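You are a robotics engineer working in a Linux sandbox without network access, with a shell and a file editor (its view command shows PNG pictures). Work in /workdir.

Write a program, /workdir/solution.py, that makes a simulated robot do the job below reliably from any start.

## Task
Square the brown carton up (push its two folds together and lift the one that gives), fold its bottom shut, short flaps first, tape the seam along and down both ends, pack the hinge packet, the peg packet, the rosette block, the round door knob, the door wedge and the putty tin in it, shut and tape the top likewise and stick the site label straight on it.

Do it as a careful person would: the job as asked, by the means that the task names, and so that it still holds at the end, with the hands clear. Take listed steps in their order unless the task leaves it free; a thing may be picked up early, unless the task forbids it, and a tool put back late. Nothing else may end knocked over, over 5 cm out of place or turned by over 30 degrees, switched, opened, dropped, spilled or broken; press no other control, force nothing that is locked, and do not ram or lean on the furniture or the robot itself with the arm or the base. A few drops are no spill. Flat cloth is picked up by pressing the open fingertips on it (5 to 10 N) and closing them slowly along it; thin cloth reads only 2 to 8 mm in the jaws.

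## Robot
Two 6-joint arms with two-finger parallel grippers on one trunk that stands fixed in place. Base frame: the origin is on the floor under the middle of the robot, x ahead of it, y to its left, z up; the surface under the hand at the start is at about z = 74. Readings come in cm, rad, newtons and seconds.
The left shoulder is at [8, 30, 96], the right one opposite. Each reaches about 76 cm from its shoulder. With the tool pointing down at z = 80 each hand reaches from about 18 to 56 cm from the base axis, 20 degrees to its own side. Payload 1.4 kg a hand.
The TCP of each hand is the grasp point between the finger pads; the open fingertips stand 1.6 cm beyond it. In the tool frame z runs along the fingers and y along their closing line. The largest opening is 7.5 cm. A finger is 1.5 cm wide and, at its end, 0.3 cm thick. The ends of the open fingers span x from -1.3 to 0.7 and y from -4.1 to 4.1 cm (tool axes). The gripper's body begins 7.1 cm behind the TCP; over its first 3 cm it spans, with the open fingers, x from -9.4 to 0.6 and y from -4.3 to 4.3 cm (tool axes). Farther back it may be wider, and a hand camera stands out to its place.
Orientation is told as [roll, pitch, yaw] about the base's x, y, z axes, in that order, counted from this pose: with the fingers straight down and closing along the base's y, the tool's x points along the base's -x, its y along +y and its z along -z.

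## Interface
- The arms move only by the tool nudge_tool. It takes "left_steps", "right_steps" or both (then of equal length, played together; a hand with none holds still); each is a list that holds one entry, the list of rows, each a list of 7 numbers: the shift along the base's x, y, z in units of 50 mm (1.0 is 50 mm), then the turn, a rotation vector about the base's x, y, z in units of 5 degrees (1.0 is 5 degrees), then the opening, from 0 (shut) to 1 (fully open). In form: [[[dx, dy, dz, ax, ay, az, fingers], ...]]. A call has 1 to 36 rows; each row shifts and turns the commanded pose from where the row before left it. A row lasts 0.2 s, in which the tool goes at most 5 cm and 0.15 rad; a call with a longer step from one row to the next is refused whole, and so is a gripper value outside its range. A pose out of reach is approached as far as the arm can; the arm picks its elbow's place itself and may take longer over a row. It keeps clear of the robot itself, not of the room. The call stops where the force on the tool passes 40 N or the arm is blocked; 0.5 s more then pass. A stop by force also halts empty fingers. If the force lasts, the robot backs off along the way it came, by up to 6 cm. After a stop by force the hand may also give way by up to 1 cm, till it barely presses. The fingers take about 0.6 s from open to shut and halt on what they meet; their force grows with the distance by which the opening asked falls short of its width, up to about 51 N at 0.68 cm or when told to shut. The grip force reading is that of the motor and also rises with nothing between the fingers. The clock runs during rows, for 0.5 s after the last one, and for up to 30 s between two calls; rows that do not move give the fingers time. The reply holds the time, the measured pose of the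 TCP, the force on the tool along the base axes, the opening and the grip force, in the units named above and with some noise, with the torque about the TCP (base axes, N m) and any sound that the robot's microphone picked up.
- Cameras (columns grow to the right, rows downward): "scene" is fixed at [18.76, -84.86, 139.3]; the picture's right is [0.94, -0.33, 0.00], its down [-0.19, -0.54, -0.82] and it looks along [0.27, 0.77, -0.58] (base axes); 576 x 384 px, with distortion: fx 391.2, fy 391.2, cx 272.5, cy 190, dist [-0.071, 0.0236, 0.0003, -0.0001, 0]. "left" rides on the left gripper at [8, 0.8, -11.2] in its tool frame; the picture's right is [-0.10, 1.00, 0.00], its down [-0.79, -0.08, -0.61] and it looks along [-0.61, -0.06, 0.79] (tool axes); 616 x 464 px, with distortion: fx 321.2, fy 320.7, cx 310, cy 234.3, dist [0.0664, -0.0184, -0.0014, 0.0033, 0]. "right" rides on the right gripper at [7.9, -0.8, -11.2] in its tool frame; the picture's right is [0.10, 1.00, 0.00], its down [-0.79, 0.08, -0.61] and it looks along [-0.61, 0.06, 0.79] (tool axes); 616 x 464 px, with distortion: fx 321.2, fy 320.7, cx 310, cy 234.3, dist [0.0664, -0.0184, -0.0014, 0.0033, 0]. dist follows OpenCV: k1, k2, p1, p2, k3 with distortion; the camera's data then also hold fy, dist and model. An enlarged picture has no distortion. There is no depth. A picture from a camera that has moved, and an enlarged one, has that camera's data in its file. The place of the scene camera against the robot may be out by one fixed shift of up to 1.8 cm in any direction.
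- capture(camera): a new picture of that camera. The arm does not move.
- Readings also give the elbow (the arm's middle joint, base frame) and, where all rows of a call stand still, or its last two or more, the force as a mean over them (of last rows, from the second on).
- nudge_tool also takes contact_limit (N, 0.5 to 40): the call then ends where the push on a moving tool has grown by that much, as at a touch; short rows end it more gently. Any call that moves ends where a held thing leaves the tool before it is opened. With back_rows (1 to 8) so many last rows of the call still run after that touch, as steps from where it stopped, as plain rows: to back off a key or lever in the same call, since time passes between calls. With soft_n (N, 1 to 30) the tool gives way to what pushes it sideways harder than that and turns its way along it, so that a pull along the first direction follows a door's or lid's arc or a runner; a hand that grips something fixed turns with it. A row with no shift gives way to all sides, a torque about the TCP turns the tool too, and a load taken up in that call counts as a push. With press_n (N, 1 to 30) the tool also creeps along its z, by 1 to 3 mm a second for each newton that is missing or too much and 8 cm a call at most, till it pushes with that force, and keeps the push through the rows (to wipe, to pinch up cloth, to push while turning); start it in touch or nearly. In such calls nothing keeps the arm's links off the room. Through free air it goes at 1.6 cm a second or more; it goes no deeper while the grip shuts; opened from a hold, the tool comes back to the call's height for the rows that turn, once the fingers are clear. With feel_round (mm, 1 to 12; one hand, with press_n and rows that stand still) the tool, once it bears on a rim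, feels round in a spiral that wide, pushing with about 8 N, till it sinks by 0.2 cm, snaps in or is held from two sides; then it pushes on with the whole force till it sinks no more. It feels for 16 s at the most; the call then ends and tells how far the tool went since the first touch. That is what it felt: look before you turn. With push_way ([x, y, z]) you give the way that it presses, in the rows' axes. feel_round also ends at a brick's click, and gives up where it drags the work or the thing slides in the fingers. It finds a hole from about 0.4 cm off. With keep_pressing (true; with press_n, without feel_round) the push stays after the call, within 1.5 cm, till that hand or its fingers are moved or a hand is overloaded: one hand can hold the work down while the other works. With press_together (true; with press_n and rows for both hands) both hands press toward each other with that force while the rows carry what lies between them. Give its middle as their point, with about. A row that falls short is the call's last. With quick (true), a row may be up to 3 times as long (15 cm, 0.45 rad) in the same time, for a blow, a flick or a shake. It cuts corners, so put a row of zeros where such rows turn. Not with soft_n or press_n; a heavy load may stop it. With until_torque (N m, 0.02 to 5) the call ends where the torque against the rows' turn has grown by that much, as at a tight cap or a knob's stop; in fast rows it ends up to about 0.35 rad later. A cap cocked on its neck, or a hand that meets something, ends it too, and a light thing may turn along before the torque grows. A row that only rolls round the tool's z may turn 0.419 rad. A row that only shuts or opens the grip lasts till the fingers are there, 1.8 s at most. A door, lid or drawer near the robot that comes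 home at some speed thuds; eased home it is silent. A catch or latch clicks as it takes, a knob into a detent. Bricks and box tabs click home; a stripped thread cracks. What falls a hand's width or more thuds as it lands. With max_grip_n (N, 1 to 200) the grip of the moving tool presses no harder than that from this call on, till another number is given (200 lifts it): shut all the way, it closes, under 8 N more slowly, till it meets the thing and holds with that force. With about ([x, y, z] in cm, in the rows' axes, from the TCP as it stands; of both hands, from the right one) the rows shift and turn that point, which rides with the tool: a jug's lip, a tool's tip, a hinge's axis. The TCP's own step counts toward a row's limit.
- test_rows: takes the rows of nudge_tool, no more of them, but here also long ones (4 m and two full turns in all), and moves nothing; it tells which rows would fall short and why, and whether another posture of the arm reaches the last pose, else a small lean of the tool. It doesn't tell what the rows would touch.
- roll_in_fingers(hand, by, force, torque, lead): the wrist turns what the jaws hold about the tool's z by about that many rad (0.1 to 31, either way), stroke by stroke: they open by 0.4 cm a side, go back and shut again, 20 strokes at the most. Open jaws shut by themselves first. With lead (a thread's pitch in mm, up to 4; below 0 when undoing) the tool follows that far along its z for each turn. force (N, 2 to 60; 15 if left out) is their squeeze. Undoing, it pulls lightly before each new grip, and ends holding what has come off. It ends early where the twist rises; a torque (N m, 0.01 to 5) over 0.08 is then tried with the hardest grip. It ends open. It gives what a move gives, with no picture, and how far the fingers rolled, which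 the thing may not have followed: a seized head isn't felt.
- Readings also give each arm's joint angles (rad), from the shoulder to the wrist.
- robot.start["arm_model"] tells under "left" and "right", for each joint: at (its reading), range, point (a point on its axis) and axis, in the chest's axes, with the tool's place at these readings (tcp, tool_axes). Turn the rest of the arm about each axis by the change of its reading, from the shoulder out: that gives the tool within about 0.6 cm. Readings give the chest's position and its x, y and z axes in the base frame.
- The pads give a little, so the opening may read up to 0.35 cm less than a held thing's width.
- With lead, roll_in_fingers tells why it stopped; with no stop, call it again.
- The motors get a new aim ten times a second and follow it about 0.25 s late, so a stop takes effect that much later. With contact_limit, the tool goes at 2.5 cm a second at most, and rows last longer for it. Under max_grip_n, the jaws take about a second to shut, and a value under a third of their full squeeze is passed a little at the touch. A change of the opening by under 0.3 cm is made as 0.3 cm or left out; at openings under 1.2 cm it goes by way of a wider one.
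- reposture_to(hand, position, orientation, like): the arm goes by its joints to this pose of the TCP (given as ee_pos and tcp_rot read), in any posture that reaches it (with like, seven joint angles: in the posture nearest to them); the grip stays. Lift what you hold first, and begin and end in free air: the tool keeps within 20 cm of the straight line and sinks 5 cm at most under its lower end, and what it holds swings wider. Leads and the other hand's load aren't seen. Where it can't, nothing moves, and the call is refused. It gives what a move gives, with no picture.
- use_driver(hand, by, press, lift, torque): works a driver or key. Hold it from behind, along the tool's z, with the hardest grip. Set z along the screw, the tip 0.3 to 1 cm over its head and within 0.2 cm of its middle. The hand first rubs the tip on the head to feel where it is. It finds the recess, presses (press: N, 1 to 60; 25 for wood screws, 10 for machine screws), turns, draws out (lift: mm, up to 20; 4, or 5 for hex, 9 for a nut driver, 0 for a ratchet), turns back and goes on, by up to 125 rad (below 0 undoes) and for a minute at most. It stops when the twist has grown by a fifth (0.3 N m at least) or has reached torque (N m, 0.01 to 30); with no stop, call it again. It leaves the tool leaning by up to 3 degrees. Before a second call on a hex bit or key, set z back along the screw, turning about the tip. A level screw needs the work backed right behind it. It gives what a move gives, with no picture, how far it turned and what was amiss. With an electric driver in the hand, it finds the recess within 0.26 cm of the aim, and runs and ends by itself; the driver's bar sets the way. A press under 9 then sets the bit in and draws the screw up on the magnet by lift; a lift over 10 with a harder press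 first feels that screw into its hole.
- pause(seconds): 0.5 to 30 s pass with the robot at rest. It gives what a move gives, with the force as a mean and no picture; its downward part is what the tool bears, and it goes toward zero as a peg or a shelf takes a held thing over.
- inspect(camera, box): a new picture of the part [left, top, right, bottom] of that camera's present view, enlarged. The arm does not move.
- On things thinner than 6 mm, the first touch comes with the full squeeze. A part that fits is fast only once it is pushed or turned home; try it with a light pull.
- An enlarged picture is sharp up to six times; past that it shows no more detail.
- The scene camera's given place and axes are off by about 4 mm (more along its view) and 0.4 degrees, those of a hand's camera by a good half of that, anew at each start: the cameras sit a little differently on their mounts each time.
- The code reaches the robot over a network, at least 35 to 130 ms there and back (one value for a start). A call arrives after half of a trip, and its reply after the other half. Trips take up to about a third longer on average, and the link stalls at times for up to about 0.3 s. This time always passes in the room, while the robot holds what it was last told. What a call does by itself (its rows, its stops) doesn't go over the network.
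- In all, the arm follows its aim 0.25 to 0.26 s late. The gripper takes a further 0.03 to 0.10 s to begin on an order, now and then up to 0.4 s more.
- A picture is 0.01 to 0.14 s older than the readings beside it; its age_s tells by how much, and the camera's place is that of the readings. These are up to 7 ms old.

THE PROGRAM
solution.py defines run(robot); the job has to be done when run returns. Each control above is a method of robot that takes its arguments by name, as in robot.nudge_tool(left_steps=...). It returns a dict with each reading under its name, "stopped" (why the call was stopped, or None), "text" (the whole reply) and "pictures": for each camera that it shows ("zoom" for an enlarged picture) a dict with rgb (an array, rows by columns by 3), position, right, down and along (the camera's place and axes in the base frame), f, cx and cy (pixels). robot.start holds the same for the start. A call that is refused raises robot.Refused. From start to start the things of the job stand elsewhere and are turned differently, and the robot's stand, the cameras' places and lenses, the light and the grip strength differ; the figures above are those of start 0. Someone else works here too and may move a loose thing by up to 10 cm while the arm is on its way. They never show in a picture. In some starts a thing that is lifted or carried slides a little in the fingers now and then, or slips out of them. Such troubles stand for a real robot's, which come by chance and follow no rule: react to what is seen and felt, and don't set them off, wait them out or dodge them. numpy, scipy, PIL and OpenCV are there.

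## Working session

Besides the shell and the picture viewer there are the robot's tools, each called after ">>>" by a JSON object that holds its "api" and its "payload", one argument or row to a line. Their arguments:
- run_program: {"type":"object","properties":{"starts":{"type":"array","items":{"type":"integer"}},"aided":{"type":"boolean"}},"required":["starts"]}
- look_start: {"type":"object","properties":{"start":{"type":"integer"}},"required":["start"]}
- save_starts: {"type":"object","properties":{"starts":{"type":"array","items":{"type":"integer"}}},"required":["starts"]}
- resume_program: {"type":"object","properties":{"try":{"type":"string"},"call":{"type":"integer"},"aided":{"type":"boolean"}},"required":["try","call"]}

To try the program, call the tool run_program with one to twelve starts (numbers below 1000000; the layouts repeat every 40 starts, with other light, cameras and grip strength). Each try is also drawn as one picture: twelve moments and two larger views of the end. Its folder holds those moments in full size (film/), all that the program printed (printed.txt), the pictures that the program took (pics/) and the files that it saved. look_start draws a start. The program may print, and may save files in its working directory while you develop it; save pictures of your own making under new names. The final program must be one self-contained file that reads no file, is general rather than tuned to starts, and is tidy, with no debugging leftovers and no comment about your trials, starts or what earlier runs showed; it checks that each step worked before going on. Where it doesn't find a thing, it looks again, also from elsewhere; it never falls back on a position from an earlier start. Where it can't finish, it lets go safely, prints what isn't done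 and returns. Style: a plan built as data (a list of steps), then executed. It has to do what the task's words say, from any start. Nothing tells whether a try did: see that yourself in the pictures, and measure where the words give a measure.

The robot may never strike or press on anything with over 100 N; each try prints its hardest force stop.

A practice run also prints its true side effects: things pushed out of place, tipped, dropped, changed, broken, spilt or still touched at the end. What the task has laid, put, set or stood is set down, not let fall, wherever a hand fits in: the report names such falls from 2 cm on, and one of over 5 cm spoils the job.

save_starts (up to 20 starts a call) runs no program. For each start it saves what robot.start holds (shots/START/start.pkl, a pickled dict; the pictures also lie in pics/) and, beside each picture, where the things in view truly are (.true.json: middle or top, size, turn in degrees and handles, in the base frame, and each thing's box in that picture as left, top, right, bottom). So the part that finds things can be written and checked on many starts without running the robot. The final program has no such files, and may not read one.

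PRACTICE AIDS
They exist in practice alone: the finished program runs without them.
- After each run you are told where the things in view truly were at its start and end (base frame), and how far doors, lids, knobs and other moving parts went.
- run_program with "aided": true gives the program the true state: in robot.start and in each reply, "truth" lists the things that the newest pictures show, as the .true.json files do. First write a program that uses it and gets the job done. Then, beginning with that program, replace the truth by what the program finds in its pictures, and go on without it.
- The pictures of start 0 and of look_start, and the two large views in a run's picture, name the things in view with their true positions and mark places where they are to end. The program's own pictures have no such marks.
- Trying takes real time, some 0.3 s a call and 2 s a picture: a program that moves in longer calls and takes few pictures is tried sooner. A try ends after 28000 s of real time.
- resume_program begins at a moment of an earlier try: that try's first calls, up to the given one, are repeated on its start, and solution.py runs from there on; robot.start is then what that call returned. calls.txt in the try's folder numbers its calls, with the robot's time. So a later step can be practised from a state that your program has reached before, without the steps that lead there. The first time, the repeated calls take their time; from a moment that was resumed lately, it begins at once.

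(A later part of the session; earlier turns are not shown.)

```bash
cd /workdir; cat src/c_room.py src/d_fit.py
```

```text
# ---------------------------------------------------------------- the things and the room between them

LONG, SHORT, WALL, FLAP, CARD = 12.0, 8.5, 5.05, 8.4, 0.35
ITEMS = {'hinge packet': (8.0, 4.8, 2.8), 'peg packet': (7.5, 4.5, 3.4), 'rosette block': (5.6, 5.6, 2.4),
         'round door knob': (4.8, 4.8, 3.9), 'door wedge': (8.4, 3.6, 3.0), 'putty tin': (5.4, 5.4, 3.4)}
TURNS = {'hinge packet': 180, 'peg packet': 180, 'rosette block': 90, 'round door knob': 0, 'door wedge': 360, 'putty tin': 0}
SIZES = {**ITEMS, 'gun': (30.7, 12.5, 5.8), 'feeder': (15.2, 12.0, 7.5)}


def prism(corners, foot, top, paint):
    """The faces and edges of an upright prism; `top` may give each corner a height of its own."""
    low, high = (np.column_stack([corners, np.broadcast_to(z, len(corners))]) for z in (foot, top))
    n, after = len(corners), np.roll(np.arange(len(corners)), -1)
    faces = [*np.stack([low, low[after], high[after], high], 1)] + [high[[i, i + 1, n - 2 - i, n - 1 - i]] for i in range(n // 2 - 1)]
    edges = [np.stack(ends, 1) for ends in [(low, low[after]), (high, high[after])] + [(low, high)] * (n == 4)]
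    return np.array(faces), np.vstack(edges), [paint] * len(faces)


def slab(x0, x1, width, foot, top, paint, y=0.0):
    return prism([(x, y + s * width / 2) for x, s in ((x0, -1), (x0, 1), (x1, 1), (x1, -1))], foot, top, paint)


def drum(radius, foot, top, paint, x=0.0, y=0.0):
    return prism([(x + radius * cos(a), y + radius * sin(a)) for a in range(0, 360, 30)], foot, top, paint)


SHAPES = {
    'hinge packet': [slab(-4, 4, 4.8, 0, 2.8, 'blue')],
    'peg packet': [slab(-3.75, 3.75, 4.5, 0, 3.4, 'green')],
    'rosette block': [slab(-2.8, 2.8, 5.6, 0, 2.0, 'mahogany')],
    'round door knob': [drum(2.2, 0, 0.4, 'black'), drum(2.42, 2.4, 3.2, 'black')],
    'door wedge': [slab(-4.2, 4.2, 3.6, 0, [3.4, 3.4, 0.3, 0.3], 'pine')],
    'putty tin': [drum(2.74, 0, 3.4, 'red')],
    'gun': [slab(-15.35, -3, 3.0, 1.7, 4.1, 'blue', -1.7), drum(5.5, 0.5, 5.3, 'orange', 3.4, 0.8),
            drum(3.7, 5.3, 5.4, 'blue', 3.4, 0.8), drum(1.2, 0.4, 5.4, None, 14.15, -5.05)],
    'feeder': [slab(-4.4, 7.6, 11.8, 0, 7.3, None), slab(-6.7, 4.7, 7.6, 7.5, 7.51, 'white')],
}


class Thing:
    """An upright block of the given size, by default standing on the table."""

    def __init__(self, size, place, yaw=0.0, foot=TABLE, name=None):
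        self.size, self.yaw, self.name = np.array(size, float), yaw, name
        self.centre = level(place, foot + size[2] / 2)

    @property
    def axes(self):
        return turn(Z, self.yaw)

    @property
    def foot(self):
        return self.centre[2] - self.size[2] / 2

    def block(self):
        return self

    def distance(self, points):
        beyond = np.abs((points - self.centre) @ self.axes) - self.size / 2
        return norm(np.maximum(beyond, 0)) + np.minimum(beyond.max(-1), 0)

    def varied(self, change):
        """Shifted along x and y, turned and, with a fourth figure, raised by so many millimetres."""
        return Thing(self.size, self.centre + vec(*change[:2], 0), wrap(self.yaw + change[2]), self.foot + sum(change[3:4]) / 10, self.name)

    def shape(self):
        faces, edges, paints = (np.concatenate(part) for part in zip(*SHAPES[self.name]))
        origin = level(self.centre, self.foot)
        return origin + faces @ self.axes.T, origin + edges @ self.axes.T, paints


class Carton:
    """The carton as twelve panels. Its own x runs along the short walls, y along the long ones, z to the upper end.

    A pitch of -90 lays that end toward the robot; a skew of -90 folds the walls flat.
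    Flap angles (0 open, 90 shut) are those of the left, right, near and far flap.
    """

    def __init__(self, place, yaw, pitch=0.0, skew=0.0, upper=(0, 0, 0, 0), lower=(0, 0, 0, 0)):
        self.place, self.yaw, self.pitch, self.skew = level(place, TABLE), yaw, pitch, skew
        self.upper, self.lower = np.array(upper, float), np.array(lower, float)

    def but(self, **changes):
        return Carton(**{**vars(self), **changes})

    @property
    def axes(self):
        return turn(Z, self.yaw) @ turn(Y, self.pitch)

    @property
    def centre(self):
        return self.place + Z * (CARD / 2 - (self.own_panels() @ self.axes[2]).min())

    def own_panels(self):
        short = vec(cos(self.skew), sin(self.skew), 0)
        walls = [(s * LONG * Y, short, SHORT, s * np.cross(short, Z), WALL - 0.2) for s in (1, -1)]
        walls += [(s * SHORT * short, Y, LONG, -s * X, WALL + 0.15) for s in (-1, 1)]
        walls = [(mid - inward * CARD / 2, along, half, inward, hinge) for mid, along, half, inward, hinge in walls]
        panels = [[mid + along * half * i + Z * hinge * j for i, j in ((-1, -1), (1, -1), (1, 1), (-1, 1))]
                  for mid, along, half, _, hinge in walls]
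        for end, angles in ((Z, self.upper), (-Z, self.lower)):
            for (mid, along, half, inward, hinge), angle in zip(walls, angles):
                flap = FLAP * (end * cos(angle) + inward * sin(angle))
                panels.append([mid + end * hinge + along * (half - 0.3) * i + flap * j
                               for i, j in ((-1, 0), (1, 0), (1, 1), (-1, 1))])
        return np.array(panels)

    def panels(self):
        return self.centre + self.own_panels() @ self.axes.T

    def varied(self, change):
        return self.but(place=self.place + vec(*change[:2], 0), yaw=self.yaw + change[2],
                        skew=max(-88.0, self.skew + change[3]), upper=np.minimum(self.upper + change[4:8], [170, 170, 91, 91]))

    def shape(self):
        panels = self.panels()
        normals = np.cross(panels[:, 1] - panels[:, 0], panels[:, 3] - panels[:, 0])[:, None]
        faces = np.vstack([panels + side * normals / norm(normals)[..., None] for side in (CARD / 2, -CARD / 2)])
        return faces, np.stack([faces, np.roll(faces, -1, 1)], 2).reshape(-1, 2, 3), np.array(['card'] * 24)

    def block(self):
        corners = (self.panels().reshape(-1, 3) - self.place) @ turn(Z, self.yaw)
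        low, high = corners.min(0) - CARD / 2, corners.max(0) + CARD / 2
        return Thing(high - low, self.place + turn(Z, self.yaw) @ (low + high) / 2, self.yaw)


PLATFORM = Thing((29, 91, 10.2), (2.5, 0), foot=76)
FINGER = np.array([(0.4, -1.3), (-0.4, -1.3), (0.3, 0), (-1.5, 0), (0.1, 1.3), (-2.6, 1.3), (-0.2, 2.6), (-3.9, 2.6),
                   (-0.4, 4.2), (-3, 4.2), (-5.7, 4.2), (-8.3, 5.2)])
PALM = np.array([(x, y, -7, 1.8) for x in (-1, -4.4, -7.8) for y in (-2.7, 0, 2.7)]
                + [(-4.4, 0, z, 3.1) for z in (-10.5, -13.5, -16.6)]
                + [(8, 0, -11.2, 1.8), (5, 0, -11, 0.8), (2, 0, -11, 0.8)])


def line(a, b, count):
    return np.linspace(a, b, count)


def balls(points, radius):
    return np.column_stack([points, np.broadcast_to(radius, len(points))])


def moved(spheres, p, R):
    return balls(p + spheres[:, :3] @ R.T, spheres[:, 3])


def body(hand, q, opening):
    """Spheres (centre and radius) that fill an arm with its hand."""
    p, R, points, axes = chain(hand, q)
    radius = 0.3 + 0.15 * (FINGER[:, 1] + 1.3)
    fingers = [np.column_stack([FINGER[:, 0], s * (opening / 2 + radius - 0.15), -FINGER[:, 1], radius]) for s in (1, -1)]
    motor = SIDE[hand] * axes[4] * 7.2
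    return np.vstack([moved(np.vstack([*fingers, PALM]), p, R), balls(line(points[4], points[4] + motor, 3), 3.1),
                      balls(line(points[3], points[3] + motor, 2), 3.3), balls(line(points[3], points[2], 7), 4.3),
                      balls(line(points[2], points[1], 6), 5.0)])


def gap(a, b):
    return (cdist(a[:, :3], b[:, :3]) - a[:, 3:] - b[:, 3]).min()


def room(spheres, blocks):
    return min((block.distance(spheres[:, :3]) - spheres[:, 3]).min() for block in blocks)


class Limb:
    """The other arm, as something to keep clear of."""

    def __init__(self, arm):
        self.spheres = np.vstack([body(arm.hand, joints(arm.hand, *arm.aim)[0], 7.5 * arm.grip), moved(arm.held, *arm.aim)])

    def distance(self, points):
        return (cdist(points, self.spheres[:, :3]) - self.spheres[:, 3]).min(1)


def blocks_of(bot, *but):
    return [thing.block() for name, thing in bot.things.items() if name not in but]


def clearance(bot, hand, pose, opening, blocks, least=0.0):
    """How far the arm and what it holds keep from the blocks, the table and the platform; below 0 out of reach."""
    q, margin = joints(hand, *pose)
    if margin < least:
        return 30 * margin - 5
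    spheres = body(hand, q, opening)
    plain = room(spheres[:-3], [PLATFORM])
    spheres = np.vstack([spheres, moved(bot.arm[hand].held, *pose)])
    return min(plain, room(spheres, blocks or [PLATFORM]), (spheres[:, 2] - spheres[:, 3]).min() - TABLE + 1.5)


def ways_between(hand, start, end):
    """Ways from pose to pose: through the joints, then over rising heights, then by postures off to the side."""
    for height in (0, 86, 92, 98, 104, 110):
        rise, fall = ([(q, R) for q in line(p, level(p, max(p[2], height)), int(max(height - p[2], 0) / 3) + 1)]
                      for p, R in (start, end))
        rise, fall = ([part[0]] + [pose for pose in part[1:] if joints(hand, *pose)[1] > 0] for part in (rise, fall))
        yield rise[1:] + swing(hand, rise[-1], fall[-1]) + fall[-2::-1]
    chance, ends = np.random.default_rng(0), np.array([joints(hand, *pose)[0] for pose in (start, end)])
    for spread in line(0.15, 0.5, 120):
        q = chance.dirichlet((1, 1)) @ ends + spread * chance.normal(size=6)
        by = chain(hand, np.clip(q, LIMITS[:, 0] + 0.1, LIMITS[:, 1] - 0.1))[:2]
        yield swing(hand, start, by) + swing(hand, by, end)


def route(bot, hand, end, opening, blocks):
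    """The first way to a pose that keeps clear of all things; at its ends it may be as near as they are."""
    start = bot.arm[hand].aim
    width = 7.5 * max(opening, bot.arm[hand].grip)
    least = min(0.01, reach(hand, (start, end))) - 0.01
    ends = [(pose[0], clearance(bot, hand, pose, width, blocks, least)) for pose in (start, end)]
    best = (-np.inf, None)
    for way in ways_between(hand, start, end):
        spare = np.inf
        for pose in way:
            asked = min(2.5, *(free - 0.3 + 0.25 * norm(pose[0] - p) for p, free in ends))
            spare = min(spare, clearance(bot, hand, pose, width, blocks, least) - asked)
            if spare < best[0]:
                break
        if spare > best[0] + 0.2 or spare >= 0:
            best = spare, way
        if spare >= 0:
            break
    require(best[0] > -3, f'no free way for the {hand} hand')
    return [(*pose, opening) for pose in best[1]]


def travel(bot, **goals):
    """Takes hands through free air to (position, axes, opening); one after the other where they would meet."""
    def least_gap(stages):
        at = {h: bot.arm[h].aim for h in HANDS}
        gaps = []
        for stage in stages:
            for k in range(max(map(len, stage.values()))):
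                at.update({h: way[min(k, len(way) - 1)][:2] for h, way in stage.items()})
                gaps.append(gap(*(body(h, joints(h, *at[h])[0], 7.5) for h in HANDS)))
        return min(min(gaps), 3.0)

    for arm in [bot.arm[h] for h in HANDS if h not in goals and not norm(bot.arm[h].push) and not bot.arm[h].holds]:
        if any(room(body(h, joints(h, *goal[:2])[0], 7.5), [Limb(arm)]) < 2 for h, goal in goals.items()):
            goals[arm.hand] = *posture(arm.hand, ASIDE), 1
    blocks = blocks_of(bot) + [Limb(bot.arm[h]) for h in HANDS if h not in goals]
    ways = {h: route(bot, h, goal[:2], goal[2], blocks) for h, goal in goals.items()}
    singly = [{h: way} for h, way in ways.items()]
    stages = max(([ways], singly, singly[::-1]), key=least_gap)
    if len(goals) == 2 and least_gap(stages) < 1:
        for hand, other, goal in (('right', bot.left, (*posture('right', ASIDE), goals['right'][2])),
                                  ('left', bot.right, goals['left']), ('right', bot.left, goals['right'])):
            bot.go(hand, *route(bot, hand, goal[:2], goal[2], blocks + [Limb(other)]), step=4.5, turn_step=0.14)
    else:
        for stage in stages:
            bot.move(**stage, step=4.5, turn_step=0.14)
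    bot.regain()


def eyeing(target, bearing, slope, distance):
    """The tool pose whose camera sees a point beside the fingers, looking along a bearing and down a slope."""
    out = -turn(Z, bearing) @ X
    R = end_on(out, 90 - slope - 20)
    return target + distance * (out * cos(slope) + Z * sin(slope)) - R @ vec(8, 0, -11.2), R


def end_on(out, lean):
    """Tool axes for a hand that leans toward `out` and closes across it, with its camera on that side."""
    return frame(-Z * cos(lean) - out * sin(lean), np.cross(out, Z))


def against(edge, way, R, depth):
    """The TCP at which shut fingers, pushing along `way` with their tips `depth` below a level edge, touch it."""
    h = np.linspace(-1.6, 4.6, 63)
    back = np.interp(h, [-1.6, 0, 2.5, 3.8, 4.6], [-0.6, -2, -4.5, -6.5, -9.4])
    rims = np.vstack([np.column_stack([x, s * (0.79 + 0.305 * h), -h]) for x in (back, 0.59 - 0.07 * h) for s in (1, -1)])
    rims = rims @ R.T
    height, along = rims[:, 2].min() + depth, np.cross(Z, way)
    return edge - Z * height - way * (rims[rims[:, 2] <= height] @ way).max() - along * (1.2 * R[:, 2] @ along)


# ---------------------------------------------------------------- fitting shapes to pictures

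# Each paint: its tones less those of the table, then how much its brightness, strength and hue may differ.
PAINTS = {'table': (-0.1, 0.001, 0, 0.45, 0.06, 0.07), 'card': (0.0, 0.092, -0.168, 1.1, 0.135, 0.06),
          'blue': (-0.15, -0.35, 0.45, 1.0, 0.35, 0.2), 'green': (-0.3, -0.42, -0.23, 1.0, 0.3, 0.17),
          'mahogany': (-0.15, 0.28, -0.18, 0.9, 0.17, 0.075), 'orange': (-0.25, 0.29, -0.59, 1.0, 0.32, 0.125),
          'pine': (0.35, 0.09, -0.21, 0.75, 0.135, 0.06), 'red': (-0.2, 0.72, -0.1, 1.0, 0.52, 0.16),
          'black': (-0.85, 0.01, 0.02, 0.5, 0.12, 0.12), 'white': (0.75, -0.06, 0.05, 0.35, 0.18, 0.13)}


def tones(rgb):
    """Brightness, redness and blueness of each pixel, on a scale of logarithms."""
    r, g, b = np.moveaxis(np.log(np.asarray(rgb, np.float32) + 6), -1, 0)
    return np.stack([(r + g + b) / 3, r - g, b - g], -1)


def edge_field(view):
    """Each edge of a picture as a thin line of vectors that tell its strength and twice its direction."""
    image = cv2.GaussianBlur(tones(view.rgb) * np.float32([1, 2, 2]), (0, 0), 1.2)
    dx, dy = (np.int16(cv2.Sobel(image, -1, *order) * 500) for order in ((1, 0), (0, 1)))
    gx, gy = dx.astype(np.float32), dy.astype(np.float32)
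    field = np.stack([(gy * gy - gx * gx).sum(-1), (-2 * gx * gy).sum(-1)], -1)
    faint = max(130.0, 2.5 * np.sqrt(np.median(norm(field)[view.free > 0])))
    lines = (cv2.Canny(dx, dy, 0.4 * faint, 0.6 * faint, L2gradient=True) > 0) & (view.free > 0)
    return np.float32(field / (norm(field) + faint ** 2)[..., None] * lines[..., None])


def likeness(tone, paint):
    """From -1 to 1: how well tones, counted from those of the table, suit a paint."""
    middle, leeway = np.reshape(PAINTS[paint], (2, 3))
    off = (tone - np.float32(middle)) @ np.float32(turn(X, heading(middle[1:])) / leeway)
    return 2 / (1 + (off ** 2).sum(-1) ** 2) - 1


def first_hit(eye, points, faces):
    """How far toward each point the line of sight gets before it meets a face (1: at the point)."""
    rays, sides = points - eye, np.cross(faces - eye, np.roll(faces, -1, 1) - eye)
    within = (rays @ sides.reshape(-1, 3).T).reshape(len(rays), -1, 4)
    normals = np.cross(faces[:, 2] - faces[:, 0], faces[:, 3] - faces[:, 1])
    share = ((faces[:, 0] - eye) * normals).sum(-1) / (rays @ normals.T + 1e-9)
    return np.where(((within >= 0).all(-1) | (within <= 0).all(-1)) & (share > 0), share, np.inf).min(-1)


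class Probe:
    """Short strokes on the edges of a thing and spots on its faces, with which pictures are tested for it."""

    def __init__(self, thing):
        faces, edges, paints = thing.shape()
        self.step = np.clip(norm(edges[:, 1] - edges[:, 0]).sum() / 300, 0.8, 2.0)
        counts = np.ceil(norm(edges[:, 1] - edges[:, 0]) / self.step).astype(int)
        self.edge = np.repeat(np.arange(len(edges)), counts)
        self.share = np.concatenate([(np.arange(n) + 0.5) / n for n in counts])[:, None]
        shares = (0.12, 0.5, 0.88) if len(faces) < 25 else (0.25, 0.75)
        self.blend = np.array([((1 - u) * (1 - v), u * (1 - v), u * v, (1 - u) * v) for u in shares for v in shares])
        self.paints = np.repeat(paints, len(self.blend))
        self.length = (norm(edges[:, 1] - edges[:, 0]) / np.maximum(counts, 1))[self.edge]

    def points(self, thing):
        """The middles of the strokes, a point a little along each, and the spots."""
        faces, edges, _ = thing.shape()
        a, b = edges[self.edge].transpose(1, 0, 2)
        middles = a + (b - a) * self.share
        return np.vstack([middles, middles + (b - a) * 0.02, (self.blend @ faces).reshape(-1, 3)])

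    def weights(self, thing, view, others):
        """How much each stroke and spot counts in a picture, and which strokes lie on the thing's outline."""
        faces, n = thing.shape()[0], len(self.edge)
        points = self.points(thing)
        rays = points - view.eye
        shown = first_hit(view.eye, points, np.vstack([faces, *others])) > 1 - 0.1 / norm(rays)
        shown &= view.sample(view.free, points[None])[0] > 0
        across = np.cross(points[n:2 * n] - points[:n], rays[:n])
        seen = norm(across) / (norm(points[n:2 * n] - points[:n]) * norm(rays[:n]) + 1e-9)
        across *= 0.5 / (norm(across)[:, None] + 1e-9)
        outline = np.any([np.isinf(first_hit(view.eye, points[:n] + s * across, faces)) for s in (1, -1)], 0)
        normals = np.repeat(np.cross(faces[:, 2] - faces[:, 0], faces[:, 3] - faces[:, 1]), len(self.blend), 0)
        area = np.abs((normals * rays[2 * n:]).sum(-1)) / norm(rays[2 * n:])
        return shown[:n] * seen * self.length * np.where(outline, 1, 0.6), shown[2 * n:] * area * self.paints.astype(bool), outline

    def test(self, view, points, blur, strokes, spots):
        """For many placings of the points: how well each chosen stroke meets an edge and each spot its paint."""
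        n, width = len(self.edge), max(0.9, blur * view.lens[0, 0] / norm(points[0].mean(0) - view.eye))
        parts = np.array_split(points[:, np.r_[strokes, strokes + n, spots + 2 * n]], len(points) // 40)
        pixels = np.nan_to_num(np.vstack([np.float32(view.project(part)) for part in parts]), nan=-99)
        at, along, spot = np.split(pixels, [len(strokes), 2 * len(strokes)], 1)
        way = (along - at).view(np.complex64)[..., 0] ** 2
        field = view.blurred('edges', width, at) * 2.5 * width
        met = np.clip((field[..., 0] * way.real + field[..., 1] * way.imag) / (np.abs(way) + 1e-12), -0.3, 1)
        suited = np.zeros(spot.shape[:2])
        for paint in set(self.paints[spots]):
            suited[:, self.paints[spots] == paint] = view.blurred(paint, width, spot[:, self.paints[spots] == paint])
        return met, suited


class Merit(float):
    def __new__(cls, edges, paint, length, dull):
        merit = float.__new__(cls, min(edges - 0.22, (paint - dull) / 2, (length - 8) / 40) + 0.1 * (edges + paint - 1))
        merit.parts = np.round([edges, paint, length], 2)
        return merit


def fit(thing, views, spread, others=(), paint=1.0):
    """Shifts, turns and bends a thing, by about the given spreads, till it best suits the pictures.

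    Returns it with its merit, which is above 0 where enough of its outline shows as edges and of its faces in their paint.
    """
    probe, chance, spread = Probe(thing), np.random.default_rng(1), np.r_[spread, np.zeros(8 - len(spread))]
    free, others = np.flatnonzero(spread), [other.shape()[0] for other in others]
    dull = 0.3 if isinstance(thing, Carton) and thing.skew > -80 else 0.45
    crowd = chance.normal(size=(2000, 8)) * spread * chance.choice([0.2, 0.5, 1], (2000, 1))
    best = crowd[0] = np.zeros(8)
    for blur in np.geomspace(np.clip(spread[0] / 3, 0.6, 1.6), 0.1, 13):
        now, change = thing.varied(best), crowd - best
        base = probe.points(now)
        terms, ways, unit_ = [np.ones(len(crowd))], [base], np.zeros(8)
        for k in free:
            if k < 2:
                terms, ways, unit_[k] = terms + [change[:, k]], ways + [0 * base + np.eye(3)[k]], 1
            else:
                half, whole = (probe.points(now.varied(np.eye(8)[k] * angle)) - base for angle in (20, 40))
                sine, bow = np.tensordot(np.linalg.inv([[sin(a), 1 - cos(a)] for a in (20, 40)]), [half, whole], 1)
                terms, ways = terms + [sin(change[:, k]), 1 - cos(change[:, k])], ways + [sine, bow]
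                unit_[k] = 90 / max(norm(sine).max(), 2.0)
        points = np.tensordot(np.float32(terms).T, np.float32(ways), 1)
        edges, faces, totals = np.zeros((len(crowd), 2)), np.zeros(len(crowd)), np.full(3, 1e-6)
        for view in views:
            on_edges, on_faces, outline = probe.weights(now, view, others)
            strokes, spots = np.flatnonzero(on_edges), np.flatnonzero(on_faces * paint)
            if len(strokes):
                met, suited = probe.test(view, points, blur, strokes, spots)
                weights = np.column_stack([on_edges, on_edges * outline])[strokes]
                edges, faces, totals = edges + met @ weights, faces + suited @ on_faces[spots], totals + [*weights.sum(0), on_faces.sum()]
        score = edges[:, 0] / totals[0] + paint * faces / totals[2] - 0.004 * ((crowd[:, free] / spread[free]) ** 2).sum(1)
        order = np.argsort(-score)
        best, merit = crowd[order[0]], Merit(edges[order[0], 1] / totals[1], (1 + faces[order[0]] / totals[2]) / 2, totals[1], dull)
        steps = chance.normal(size=(300, 8)) * (chance.random((300, 8)) < 0.55) * unit_ * blur * chance.choice([0.3, 0.8, 2], (300, 1))
        steps[:, 4:] += chance.normal(size=(300, 4)) * spread[4:] * (chance.random((300, 4)) < 0.08)
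        crowd = np.vstack([crowd[order[:10]], crowd[order[np.int32(chance.exponential(40 * blur, 300)) % 300]] + steps])
    return thing.varied(best), merit
```

```bash
cd /workdir; cat src/g_tape.py src/y_mend.py src/z_plan.py
```

```text
# ---------------------------------------------------------------- the tape gun

ROLLER, HANDLE, ROLL = vec(14.15, -5.05, 0), vec(-7, -1.7, 0.1), vec(3.4, 0.8, 0)
REVERSED = rpy(0, 0, 180)
CAMERA_DROOP = 1.2
GUN = np.array([(u, -1.7, 0, 1.9) for u in (-13.8, -11, -8, -5)]
               + [(*(ROLL + 2.8 * turn(Z, angle) @ X), 3.0) for angle in range(0, 360, 60)]
               + [(10, -3, 0, 2.9), (14.15, -5, 1.5, 1.4), (14.15, -5, -1.5, 1.4)])


def hold_of(gun, grip, up=0.0):
    return gun.centre + gun.axes @ HANDLE + up * Z, gun.axes @ grip


def carrying_grip(home):
    """The fingers point the farther ahead, the farther away the gun belongs."""
    return rpy(0, np.interp(home.centre[0], [40, 52], [-12, -35]), 0)


def taping_place(bot):
    """A little to the right of the work place, as far as the feeder leaves room for the gun."""
    places = [vec(max(40, bot.known['work place'][0]), y, TABLE) for y in (-5, -4, -3, -2, -1)]
    return max(places, key=lambda place: min(4.0, bot.things['feeder'].distance(place + vec(0, -17.6, 9))))


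def parking_place(bot):
    """A free place where the gun lies across the right arm, so that the hand can take it either way round."""
    place = taping_place(bot)
    flat = bot.things['carton'].block()
    fixed = [bot.things['feeder'], Thing((30, 34, 27), place + 2 * Y)]
    lying = fixed + [Thing(flat.size + vec(0, 4, 0), middle, yaw) for middle, yaw in ((flat.centre, flat.yaw), (squaring_place(bot), flat.yaw / 2))]
    lying += [Thing((16, 12, 8), squaring_place(bot) - turn(Z, yaw) @ vec(3, 24, 0), yaw) for yaw in (flat.yaw, flat.yaw / 2)]
    choices = []
    for radius in range(18, 49, 2):
        for bearing in range(-80, 40, 4):
            for across in (-110, -100, -90, -80, -70, 70, 80, 90, 100, 110):
                axes = turn(Z, bearing + across)
                gun = Thing(SIZES['gun'], vec(6, -30, 0) + turn(Z, bearing) @ X * radius - axes @ HANDLE, bearing + across, name='gun')
                spheres = moved(GUN, gun.centre, axes)
                on_table = min(spheres[4:, 0].min() - bot.known['edges'][0], spheres[4:, 1].min() - bot.known['edges'][1])
                choices.append((min(room(spheres, lying), on_table + 1, 5.0), gun))
    best = (-np.inf, None)
    for free, gun in sorted(choices, key=lambda c: (-c[0], norm(c[1].centre - bot.things['gun'].centre))):
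        if free <= best[0]:
            break
        poses = [hold_of(gun, grip, up) for grip in (carrying_grip(bot.things['gun']), REVERSED) for up in (0, 8)]
        hands = [PLATFORM, fixed[0], Thing((17.4, 24.4, 19.2), place)]
        if reach('right', poses) > 0.08:
            free = min(free, *(1 + room(body('right', joints('right', *pose)[0], 5)[:-3], hands) for pose in poses))
            best = max(best, (free, gun), key=lambda choice: choice[0])
    require(best[0] > -1, 'there is no room to lay the tape gun by')
    note('park', best[0], best[1].centre, best[1].yaw)
    return best[1]


def hold_gun(bot, shift, axes):
    bot.known['gun in hand'] = shift, axes
    bot.right.hold('gun', moved(GUN, shift, axes), (4.2, shift + axes @ X), shift + axes @ ROLLER)


def take_gun(bot, grip):
    def plan():
        p, R = hold_of(bot.things['gun'], grip)
        return dict(right=(p - 5 * R[:, 2] + 2 * Z, R, 1)), p, R

    _, p, R = approach(bot, 'gun', plan)
    gun, arm = bot.things['gun'], bot.right
    bot.known['target'] = 'gun'
    bot.go('right', (p - 3.5 * R[:, 2], R, 0.8), settle=1)
    bot.go('right', (p,), step=1, settle=1)
    bot.go('right', (None, None, 0), rest=4)
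    require(1.5 < arm.opening < 2.9, 'the handle of the tape gun is not in the fingers')
    p, R = arm.pose()
    shift, axes = R.T @ (gun.centre - p), grip.T
    shift[1] = -(axes @ HANDLE)[1]
    hold_gun(bot, shift, axes)
    bot.known.setdefault('home of the gun', bot.things['gun'])
    del bot.things['gun']
    spy_gun(bot, 'taken')
    bot.go('right', (arm.aim[0] + 9 * Z,), step=2)


def gun_pose(bot, point, at, axes):
    """The tool pose that brings a point of the held gun to a place, with the gun's axes as given."""
    shift, held = bot.known['gun in hand']
    R = axes @ held.T
    return at - axes @ point - R @ shift, R


def lay_gun(bot, gun):
    p, R = gun_pose(bot, NONE, gun.centre, gun.axes)
    travel(bot, right=(p + 9 * Z, R, 0))
    bot.go('right', (p + 3 * Z,), settle=1)
    spy_gun(bot, 'over')
    bot.go('right', (p,), step=0.6, rest=1)
    bot.right.hold(None)
    bot.things['gun'] = gun
    bot.known['target'] = 'gun'
    bot.go('right', (None, None, 0.7), rest=3)
    bot.go('right', (p - 5 * R[:, 2] + 2 * Z,))
    spy_gun(bot, 'laid')


def gun_room(bot, gun, grip):
    """The room and reach, as one figure, that the hand has for taking the gun from a place or laying it there."""
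    poses = [hold_of(gun, grip, up) for up in (0, 8)]
    return min(20 * reach('right', poses), *(clearance(bot, 'right', pose, 6, blocks_of(bot, 'gun'), -1) for pose in poses))


def park_gun(bot):
    """Takes the gun from wherever it lies to its parking place."""
    gun = find(bot, 'gun', hands=['right'])
    if 'parking place' not in bot.known:
        bot.known['parking place'] = parking_place(bot)
    place = bot.known['parking place']
    options = [carrying_grip(gun)] + [rpy(roll, pitch, yaw) for roll in (0, 15, -15) for pitch in (-12, -35, 0, 20) for yaw in (0, 180)]
    take_gun(bot, max(options, key=lambda grip: min(0.5, gun_room(bot, gun, grip), gun_room(bot, place, grip))))
    lay_gun(bot, place)


def fetch_gun(bot, grip):
    """Takes the gun by a given grip; where it has come to lie badly for that, it is first parked anew."""
    gun = find(bot, 'gun', hands=['right'])
    if gun_room(bot, gun, grip) < 0 and norm(hold_of(gun, grip)[0] - hold_of(bot.known['parking place'], grip)[0]) > 3:
        park_gun(bot)
    take_gun(bot, grip)


def make_room_for_gun(bot):
    """Slides the carton to the left as far as the gun and the hand that holds it need."""
    home, box = bot.known['home of the gun'], find(bot, 'carton')
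    hand = body('right', joints('right', *hold_of(home, carrying_grip(home)))[0], 5.5)
    spheres = np.vstack([hand, moved(GUN, home.centre, home.axes)])
    shift = next(y for y in range(30) if room(spheres, [box.but(place=box.place + y * Y).block()]) > 3.5)
    if shift:
        swivel(bot, LONG, 0, box.yaw + 90, 0, box.place + (shift + 1) * Y)


def return_gun(bot):
    home = bot.known['home of the gun']
    fetch_gun(bot, carrying_grip(home))
    lay_gun(bot, home)
    gun = find(bot, 'gun', hands=['right'])
    require(norm(gun.centre - home.centre) < 4 and abs(wrap(gun.yaw - home.yaw)) < 20, 'the tape gun is not back in its place')


def hold_down(bot):
    """The left hand presses on both long flaps, near the left end of the seam."""
    box = bot.things['carton']
    R = end_on(box.axes[:, 1], 40)
    p = tip(box.centre + 8.5 * box.axes[:, 1] + (WALL + CARD) * Z, R)
    travel(bot, left=(p + 4 * Z, R, 0.65))
    bot.go('left', (p + Z,), (p,), (None, None, None, -16 * Z), step=1)


def rolling(bot, y, z, lean, push=NONE):
    """The waypoint with the gun's roller so far along the seam from its middle, and so high over it."""
    box = bot.things['carton']
    along = box.axes[:, 1]
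    u, v = along * sin(lean) - Z * cos(lean), -along * cos(lean) - Z * sin(lean)
    at = box.centre + y * along + (WALL + CARD + z) * Z
    return *gun_pose(bot, ROLLER, at, np.column_stack([u, v, np.cross(u, v)])), 0, push


def roller_at(bot):
    """How far beside the seam, along it from its middle and over it the readings put the roller."""
    box, (p, R) = bot.things['carton'], bot.right.pose()
    return (p + R @ bot.right.point - box.centre) @ box.axes - (WALL + CARD) * Z


def sight_roller(bot):
    """The left camera sees the gun's roller; that tells how the gun has shifted in the other hand."""
    view, (p, R), (shift, axes) = bot.look('left'), bot.right.pose(), bot.known['gun in hand']
    steps, (down, _, across) = np.arange(-60, 61) / 10, (R @ axes).T
    grid = p + R @ bot.right.point + steps[:, None, None] * down + steps[:, None] * across
    orange = likeness(tones(view.sample(view.rgb, grid)) - view.table, 'orange')
    orange = cv2.morphologyEx(np.float32(orange), cv2.MORPH_CLOSE, np.ones((15, 1)))
    pattern = np.pad(np.ones((25, 47), np.float32), ((0, 8), (8, 8)), constant_values=-1)
    match = cv2.matchTemplate(orange, pattern, cv2.TM_CCORR) / pattern.size
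    row, column = np.unravel_index(match.argmax(), match.shape)
    lower, aside = steps[row + 14] - CAMERA_DROOP, steps[column + 31]
    note('   sight', match.max(), lower, aside); spy_gun(bot, 'sight'); note(roller_at(bot))
    if match.max() > 0.4:
        F = turn(axes[:, 1], -np.degrees(aside / (ROLLER - HANDLE)[0]))
        hold_gun(bot, F @ shift + lower * axes[:, 0], F @ axes)


def start_tape(bot, aside):
    """Rolls up the right end wall, over the edge and on to the middle of the seam. True if the tape has stuck."""
    across, along, _ = bot.things['carton'].axes.T

    def roll(*stages, **options):
        ways = [rolling(bot, *stage) for stage in stages]
        bot.go('right', *[(p + aside * across, *rest) for p, *rest in ways], **options)
        spy_gun(bot, 'roll'); note(roller_at(bot))
        return roller_at(bot)

    roll((-15, -6.8, 8), step=1.5, settle=2)
    bot.heard = ''
    roll((-13.4, -6.8, 8), (-13.4, -6.4, 8, 7.5 * along), (-13.4, -2.4, 8, 7.5 * along), (-13.4, -1.6, 8, 3 * along),
         (-13.7, -0.8, 8), step=0.6)
    if 'rip' in bot.heard:
        bot.heard = ''
        roll((-13.6, 2, 5), (-10, 2.4, 0), step=0.8, settle=1)
        y = roll((-10, 1.2, 0), (-9.8, 1.2, 0, 1.5 * along - 8 * Z), (-1, 1.2, 0, along - 8 * Z), step=0.6)[1]
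        if abs(y + 1) < 3 and bot.heard.count('rip') > 1 and 'snap' not in bot.heard:
            return True
    _, y, z = roller_at(bot)
    roll((y, z, 5), (y - 2, z + 0.5, 5), (y - 2.5, 4, 5), (-16, 4, 8), step=1)
    return False


def lay_tape(bot):
    """Rolls a strip up the right end wall and along the whole seam; the left hand makes way once the tape holds."""
    along = bot.things['carton'].axes[:, 1]
    travel(bot, right=rolling(bot, -16, 4, 8)[:3])
    for aside in (0.3, 0.3, -1.2, 1.8):
        bot.go('right', rolling(bot, -15.5, 3.2, 8), settle=1)
        sight_roller(bot)
        if start_tape(bot, aside):
            break
    else:
        raise Trouble('the tape does not stick')
    p, R = bot.left.aim
    bot.go('left', (None, None, None, NONE), (p + 3 * Z,), step=1)
    bot.go('left', (p + 5 * Z + 10 * along,), *swing('left', (p + 5 * Z + 10 * along, R), posture('left', ASIDE), 3), step=4.5)
    stages = (10.5, 1.2, 5, along - 8 * Z), (11.7, 1.2, 8, along - 6 * Z), (13, 1.4, 10)
    bot.go('right', *[rolling(bot, *stage) for stage in stages], step=1)
    spy_gun(bot, 'end')
    bot.known['taped'] = True


def cut_tape(bot):
    """Lowers the roller beyond the far edge till the blade behind it meets the tape."""
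    for y, lean in ((14.6, 10), (15.6, 20), (14.2, 25)):
        for z in np.arange(-0.8, -5, -0.8):
            if not bot.heard.endswith('snap'):
                bot.go('right', *[rolling(bot, y, 1.5, lean)] * int(z > -1), rolling(bot, y, z, lean), step=0.6, rest=1)
                spy_gun(bot, 'cut')
        cut = bot.heard.endswith('snap')
        bot.go('right', rolling(bot, y, 2, lean), step=1)
        if cut:
            return bot.go('right', rolling(bot, 15, 5, 5), rolling(bot, -12, 7, 0), step=4)
    raise Trouble('the tape is not cut')


def taped(bot, views, points, across):
    """The share of the points in view on the carton at which a picture shows tape, which is less blue than the card beside it."""
    found, in_view = np.zeros((2, len(points)), bool)
    for view in views:
        spots = np.array([points + aside * across for aside in (-6, -0.4, 0.4, 6)])
        shown = (view.sample(view.free, spots) > 250).all(0)
        shown &= first_hit(view.eye, points, bot.things['carton'].shape()[0]) > 0.985
        blue = tones(view.sample(view.rgb, spots))[..., 2]
        found |= shown & (blue[[1, 2]].max(0) < blue[[0, 3]].mean(0) - 0.15)
        in_view |= shown
        note('   tape', view.camera, np.where(shown, (blue[[1, 2]].max(0) - blue[[0, 3]].mean(0)) * 100, 99).round().astype(int))
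    return found.sum() / max(in_view.sum(), len(points) / 2)


def lay_gun_by(bot):
    lay_gun(bot, bot.known['parking place'])


def check_strip(bot):
    """Looks whether the strip runs up the right end and along the seam."""
    box = find(bot, 'carton')
    views, (across, along, _) = bot.known['last views'], box.axes.T
    top = box.centre + (WALL + CARD) * Z
    end = top - (LONG + CARD) * along
    require(taped(bot, views, line(end - Z, end - 4 * Z, 6), across) > 0.8, 'the tape is not down the end of the carton', Doubt)
    require(taped(bot, views, line(end + along, top + 9 * along, 20), across) > 0.8, 'the tape is not along the seam', Doubt)


# ---------------------------------------------------------------- putting things right after trouble

def withdraw(bot, arm):
    """Takes the push off a hand and draws it back along its fingers, then upward till it is clear of all things."""
    (p, R), opening = arm.aim, max(arm.grip, 0.25) * (not arm.holds)
    way = [(p - 3 * R[:, 2] * (not arm.holds) + up * Z, R) for up in range(1, 25, 2)]
    way = [pose for pose in way if joints(arm.hand, *pose)[1] > -0.05]
    free = [clearance(bot, arm.hand, pose, 7.5 * opening, blocks_of(bot), -1) > 2 for pose in [(p, R), *way]]
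    bot.go(arm.hand, (None, None, opening, NONE), rest=2)
    if way and not free[0]:
        bot.go(arm.hand, *way[:(free + [True]).index(True)], step=1.5)


def let_go(bot, keep=None):
    """Sets down what the hands hold, but for one thing to keep, and takes them clear of the work."""
    bot.wait(1)
    for name, place in bot.lost.items():
        if name in SIZES:
            bot.things[name] = Thing((24, 24, 30) if name == 'gun' else (12, 12, 8), place, name=name)
    for arm in (bot.right, bot.left):
        if arm.holds in {'carton', 'label'} - {keep}:
            arm.hold(None)
        withdraw(bot, arm)
    if bot.right.holds == 'gun':
        lay_gun_by(bot)
    if bot.left.holds:
        set_down(bot, *bot.known['taken'])
    travel(bot, **{h: (*posture(h, REST), bot.arm[h].idle()) for h in HANDS})


def recover(bot):
    """Frees the hands, then finds out how the carton stands and where anything that has slipped out lies."""
    let_go(bot, keep='label')
    for name in list(bot.lost):
        if name in SIZES:
            require(search(bot, name, HANDS, 40), f'the {name} is not found')
        del bot.lost[name]
    if 'carton' in bot.things:
        box = bot.things['carton']
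        if box.upper[2] > 60 and not bot.known['taped']:
            bot.things['carton'] = box.but(upper=(90, 90, 48, 48))
        find(bot, 'carton', 'skew')


# ---------------------------------------------------------------- the plan

def always(bot):
    return True


def still_flat(bot):
    return bot.things['carton'].skew < -30 and lying(bot)


def lying(bot):
    return bot.things['carton'].pitch != 0


def closed_end_up(bot):
    return not lying(bot) and bot.things['carton'].lower[0] < 45


def short_flaps_up(bot):
    return min(bot.things['carton'].upper[:2]) < 70 or 'jammed' in bot.known


def long_flaps_up(bot):
    return min(bot.things['carton'].upper[2:]) < 80


def unheld(bot):
    return not norm(bot.left.push)


def label_on_feeder(bot):
    return 'label grip' not in bot.known or label_not_laid(bot) and refit(bot, 'feeder', watch(bot, 'feeder', ['right'], 0))


def label_not_laid(bot):
    return 'label' not in bot.known


def shut_and_tape(end, depth, hold):
    """The stages for one end of the carton; its short flaps are bent to `depth` degrees for `hold` seconds."""
    strip = [(long_flaps_up, fold_long_flaps), (unheld, set_straight), (unheld, hold_down), (always, fetch_gun, REVERSED),
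             (always, lay_tape), (always, cut_tape), (always, lay_gun_by), (always, check_strip)]
    return [(f'fold the {end} shut and tape its seam', [(short_flaps_up, fold_short_flaps, depth, hold), *strip]),
            ('turn the carton round', [(always, swap_ends)]),
            (f'tape the {end} down its other end', strip)]


# Each stage is an aim and its steps; each step is a condition, an action and the action's arguments.
PLAN = [
    ('calibrate the arms and cameras', [(always, calibrate)]),
    ('find the things', [(always, take_stock)]),
    ('lay the tape gun ready', [(always, park_gun)]),
    ('clear the work place', [(always, clear_work_place)]),
    ('square the carton up', [(still_flat, bring_carton), (still_flat, square_up), (lying, stand_up), (always, true_up)]),
    *shut_and_tape('bottom', 153, 3),
    ('turn the carton over', [(closed_end_up, lay_over), (lying, stand_up)]),
    *[(f'pack thing {number + 1} of {len(ITEMS)}', [(always, pack_one)]) for number in range(len(ITEMS))],
    *shut_and_tape('top', 138, 30),
    ('put the tape gun back', [(always, make_room_for_gun), (always, return_gun)]),
    ('stick the label on', [(label_on_feeder, take_label), (label_not_laid, lay_label), (always, press_label)]),
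]
ATTEMPTS = 4


def carry_out(bot, aim, steps):
    """Runs a stage; after trouble it puts things right and begins anew. Returns the trouble that remains, if any."""
    trouble = None
    for _ in range(ATTEMPTS):
        try:
            if trouble:
                print(f'Trying again to {aim}: {trouble}.')
                recover(bot)
            for condition, action, *arguments in steps:
                if condition(bot):
                    bot.known['carton before'] = bot.things.get('carton')
                    action(bot, *arguments)
            return None
        except (Trouble, bot.robot.Refused) as error:
            trouble = error
    return trouble


def run(robot):
    bot, undone = Bot(robot), []
    for number, (aim, steps) in enumerate(PLAN):
        trouble = carry_out(bot, aim, steps)
        if trouble:
            undone.append(f'{aim} ({trouble})')
            if not isinstance(trouble, Doubt):
                undone += [later for later, _ in PLAN[number + 1:]]
                break
    try:
        let_go(bot)
    except (Trouble, robot.Refused) as trouble:
        undone.append(f'take the hands clear ({trouble})')
    print('Not done: ' + '; '.join(undone) + '.' if undone else 'The carton is packed, taped and labelled.')
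```

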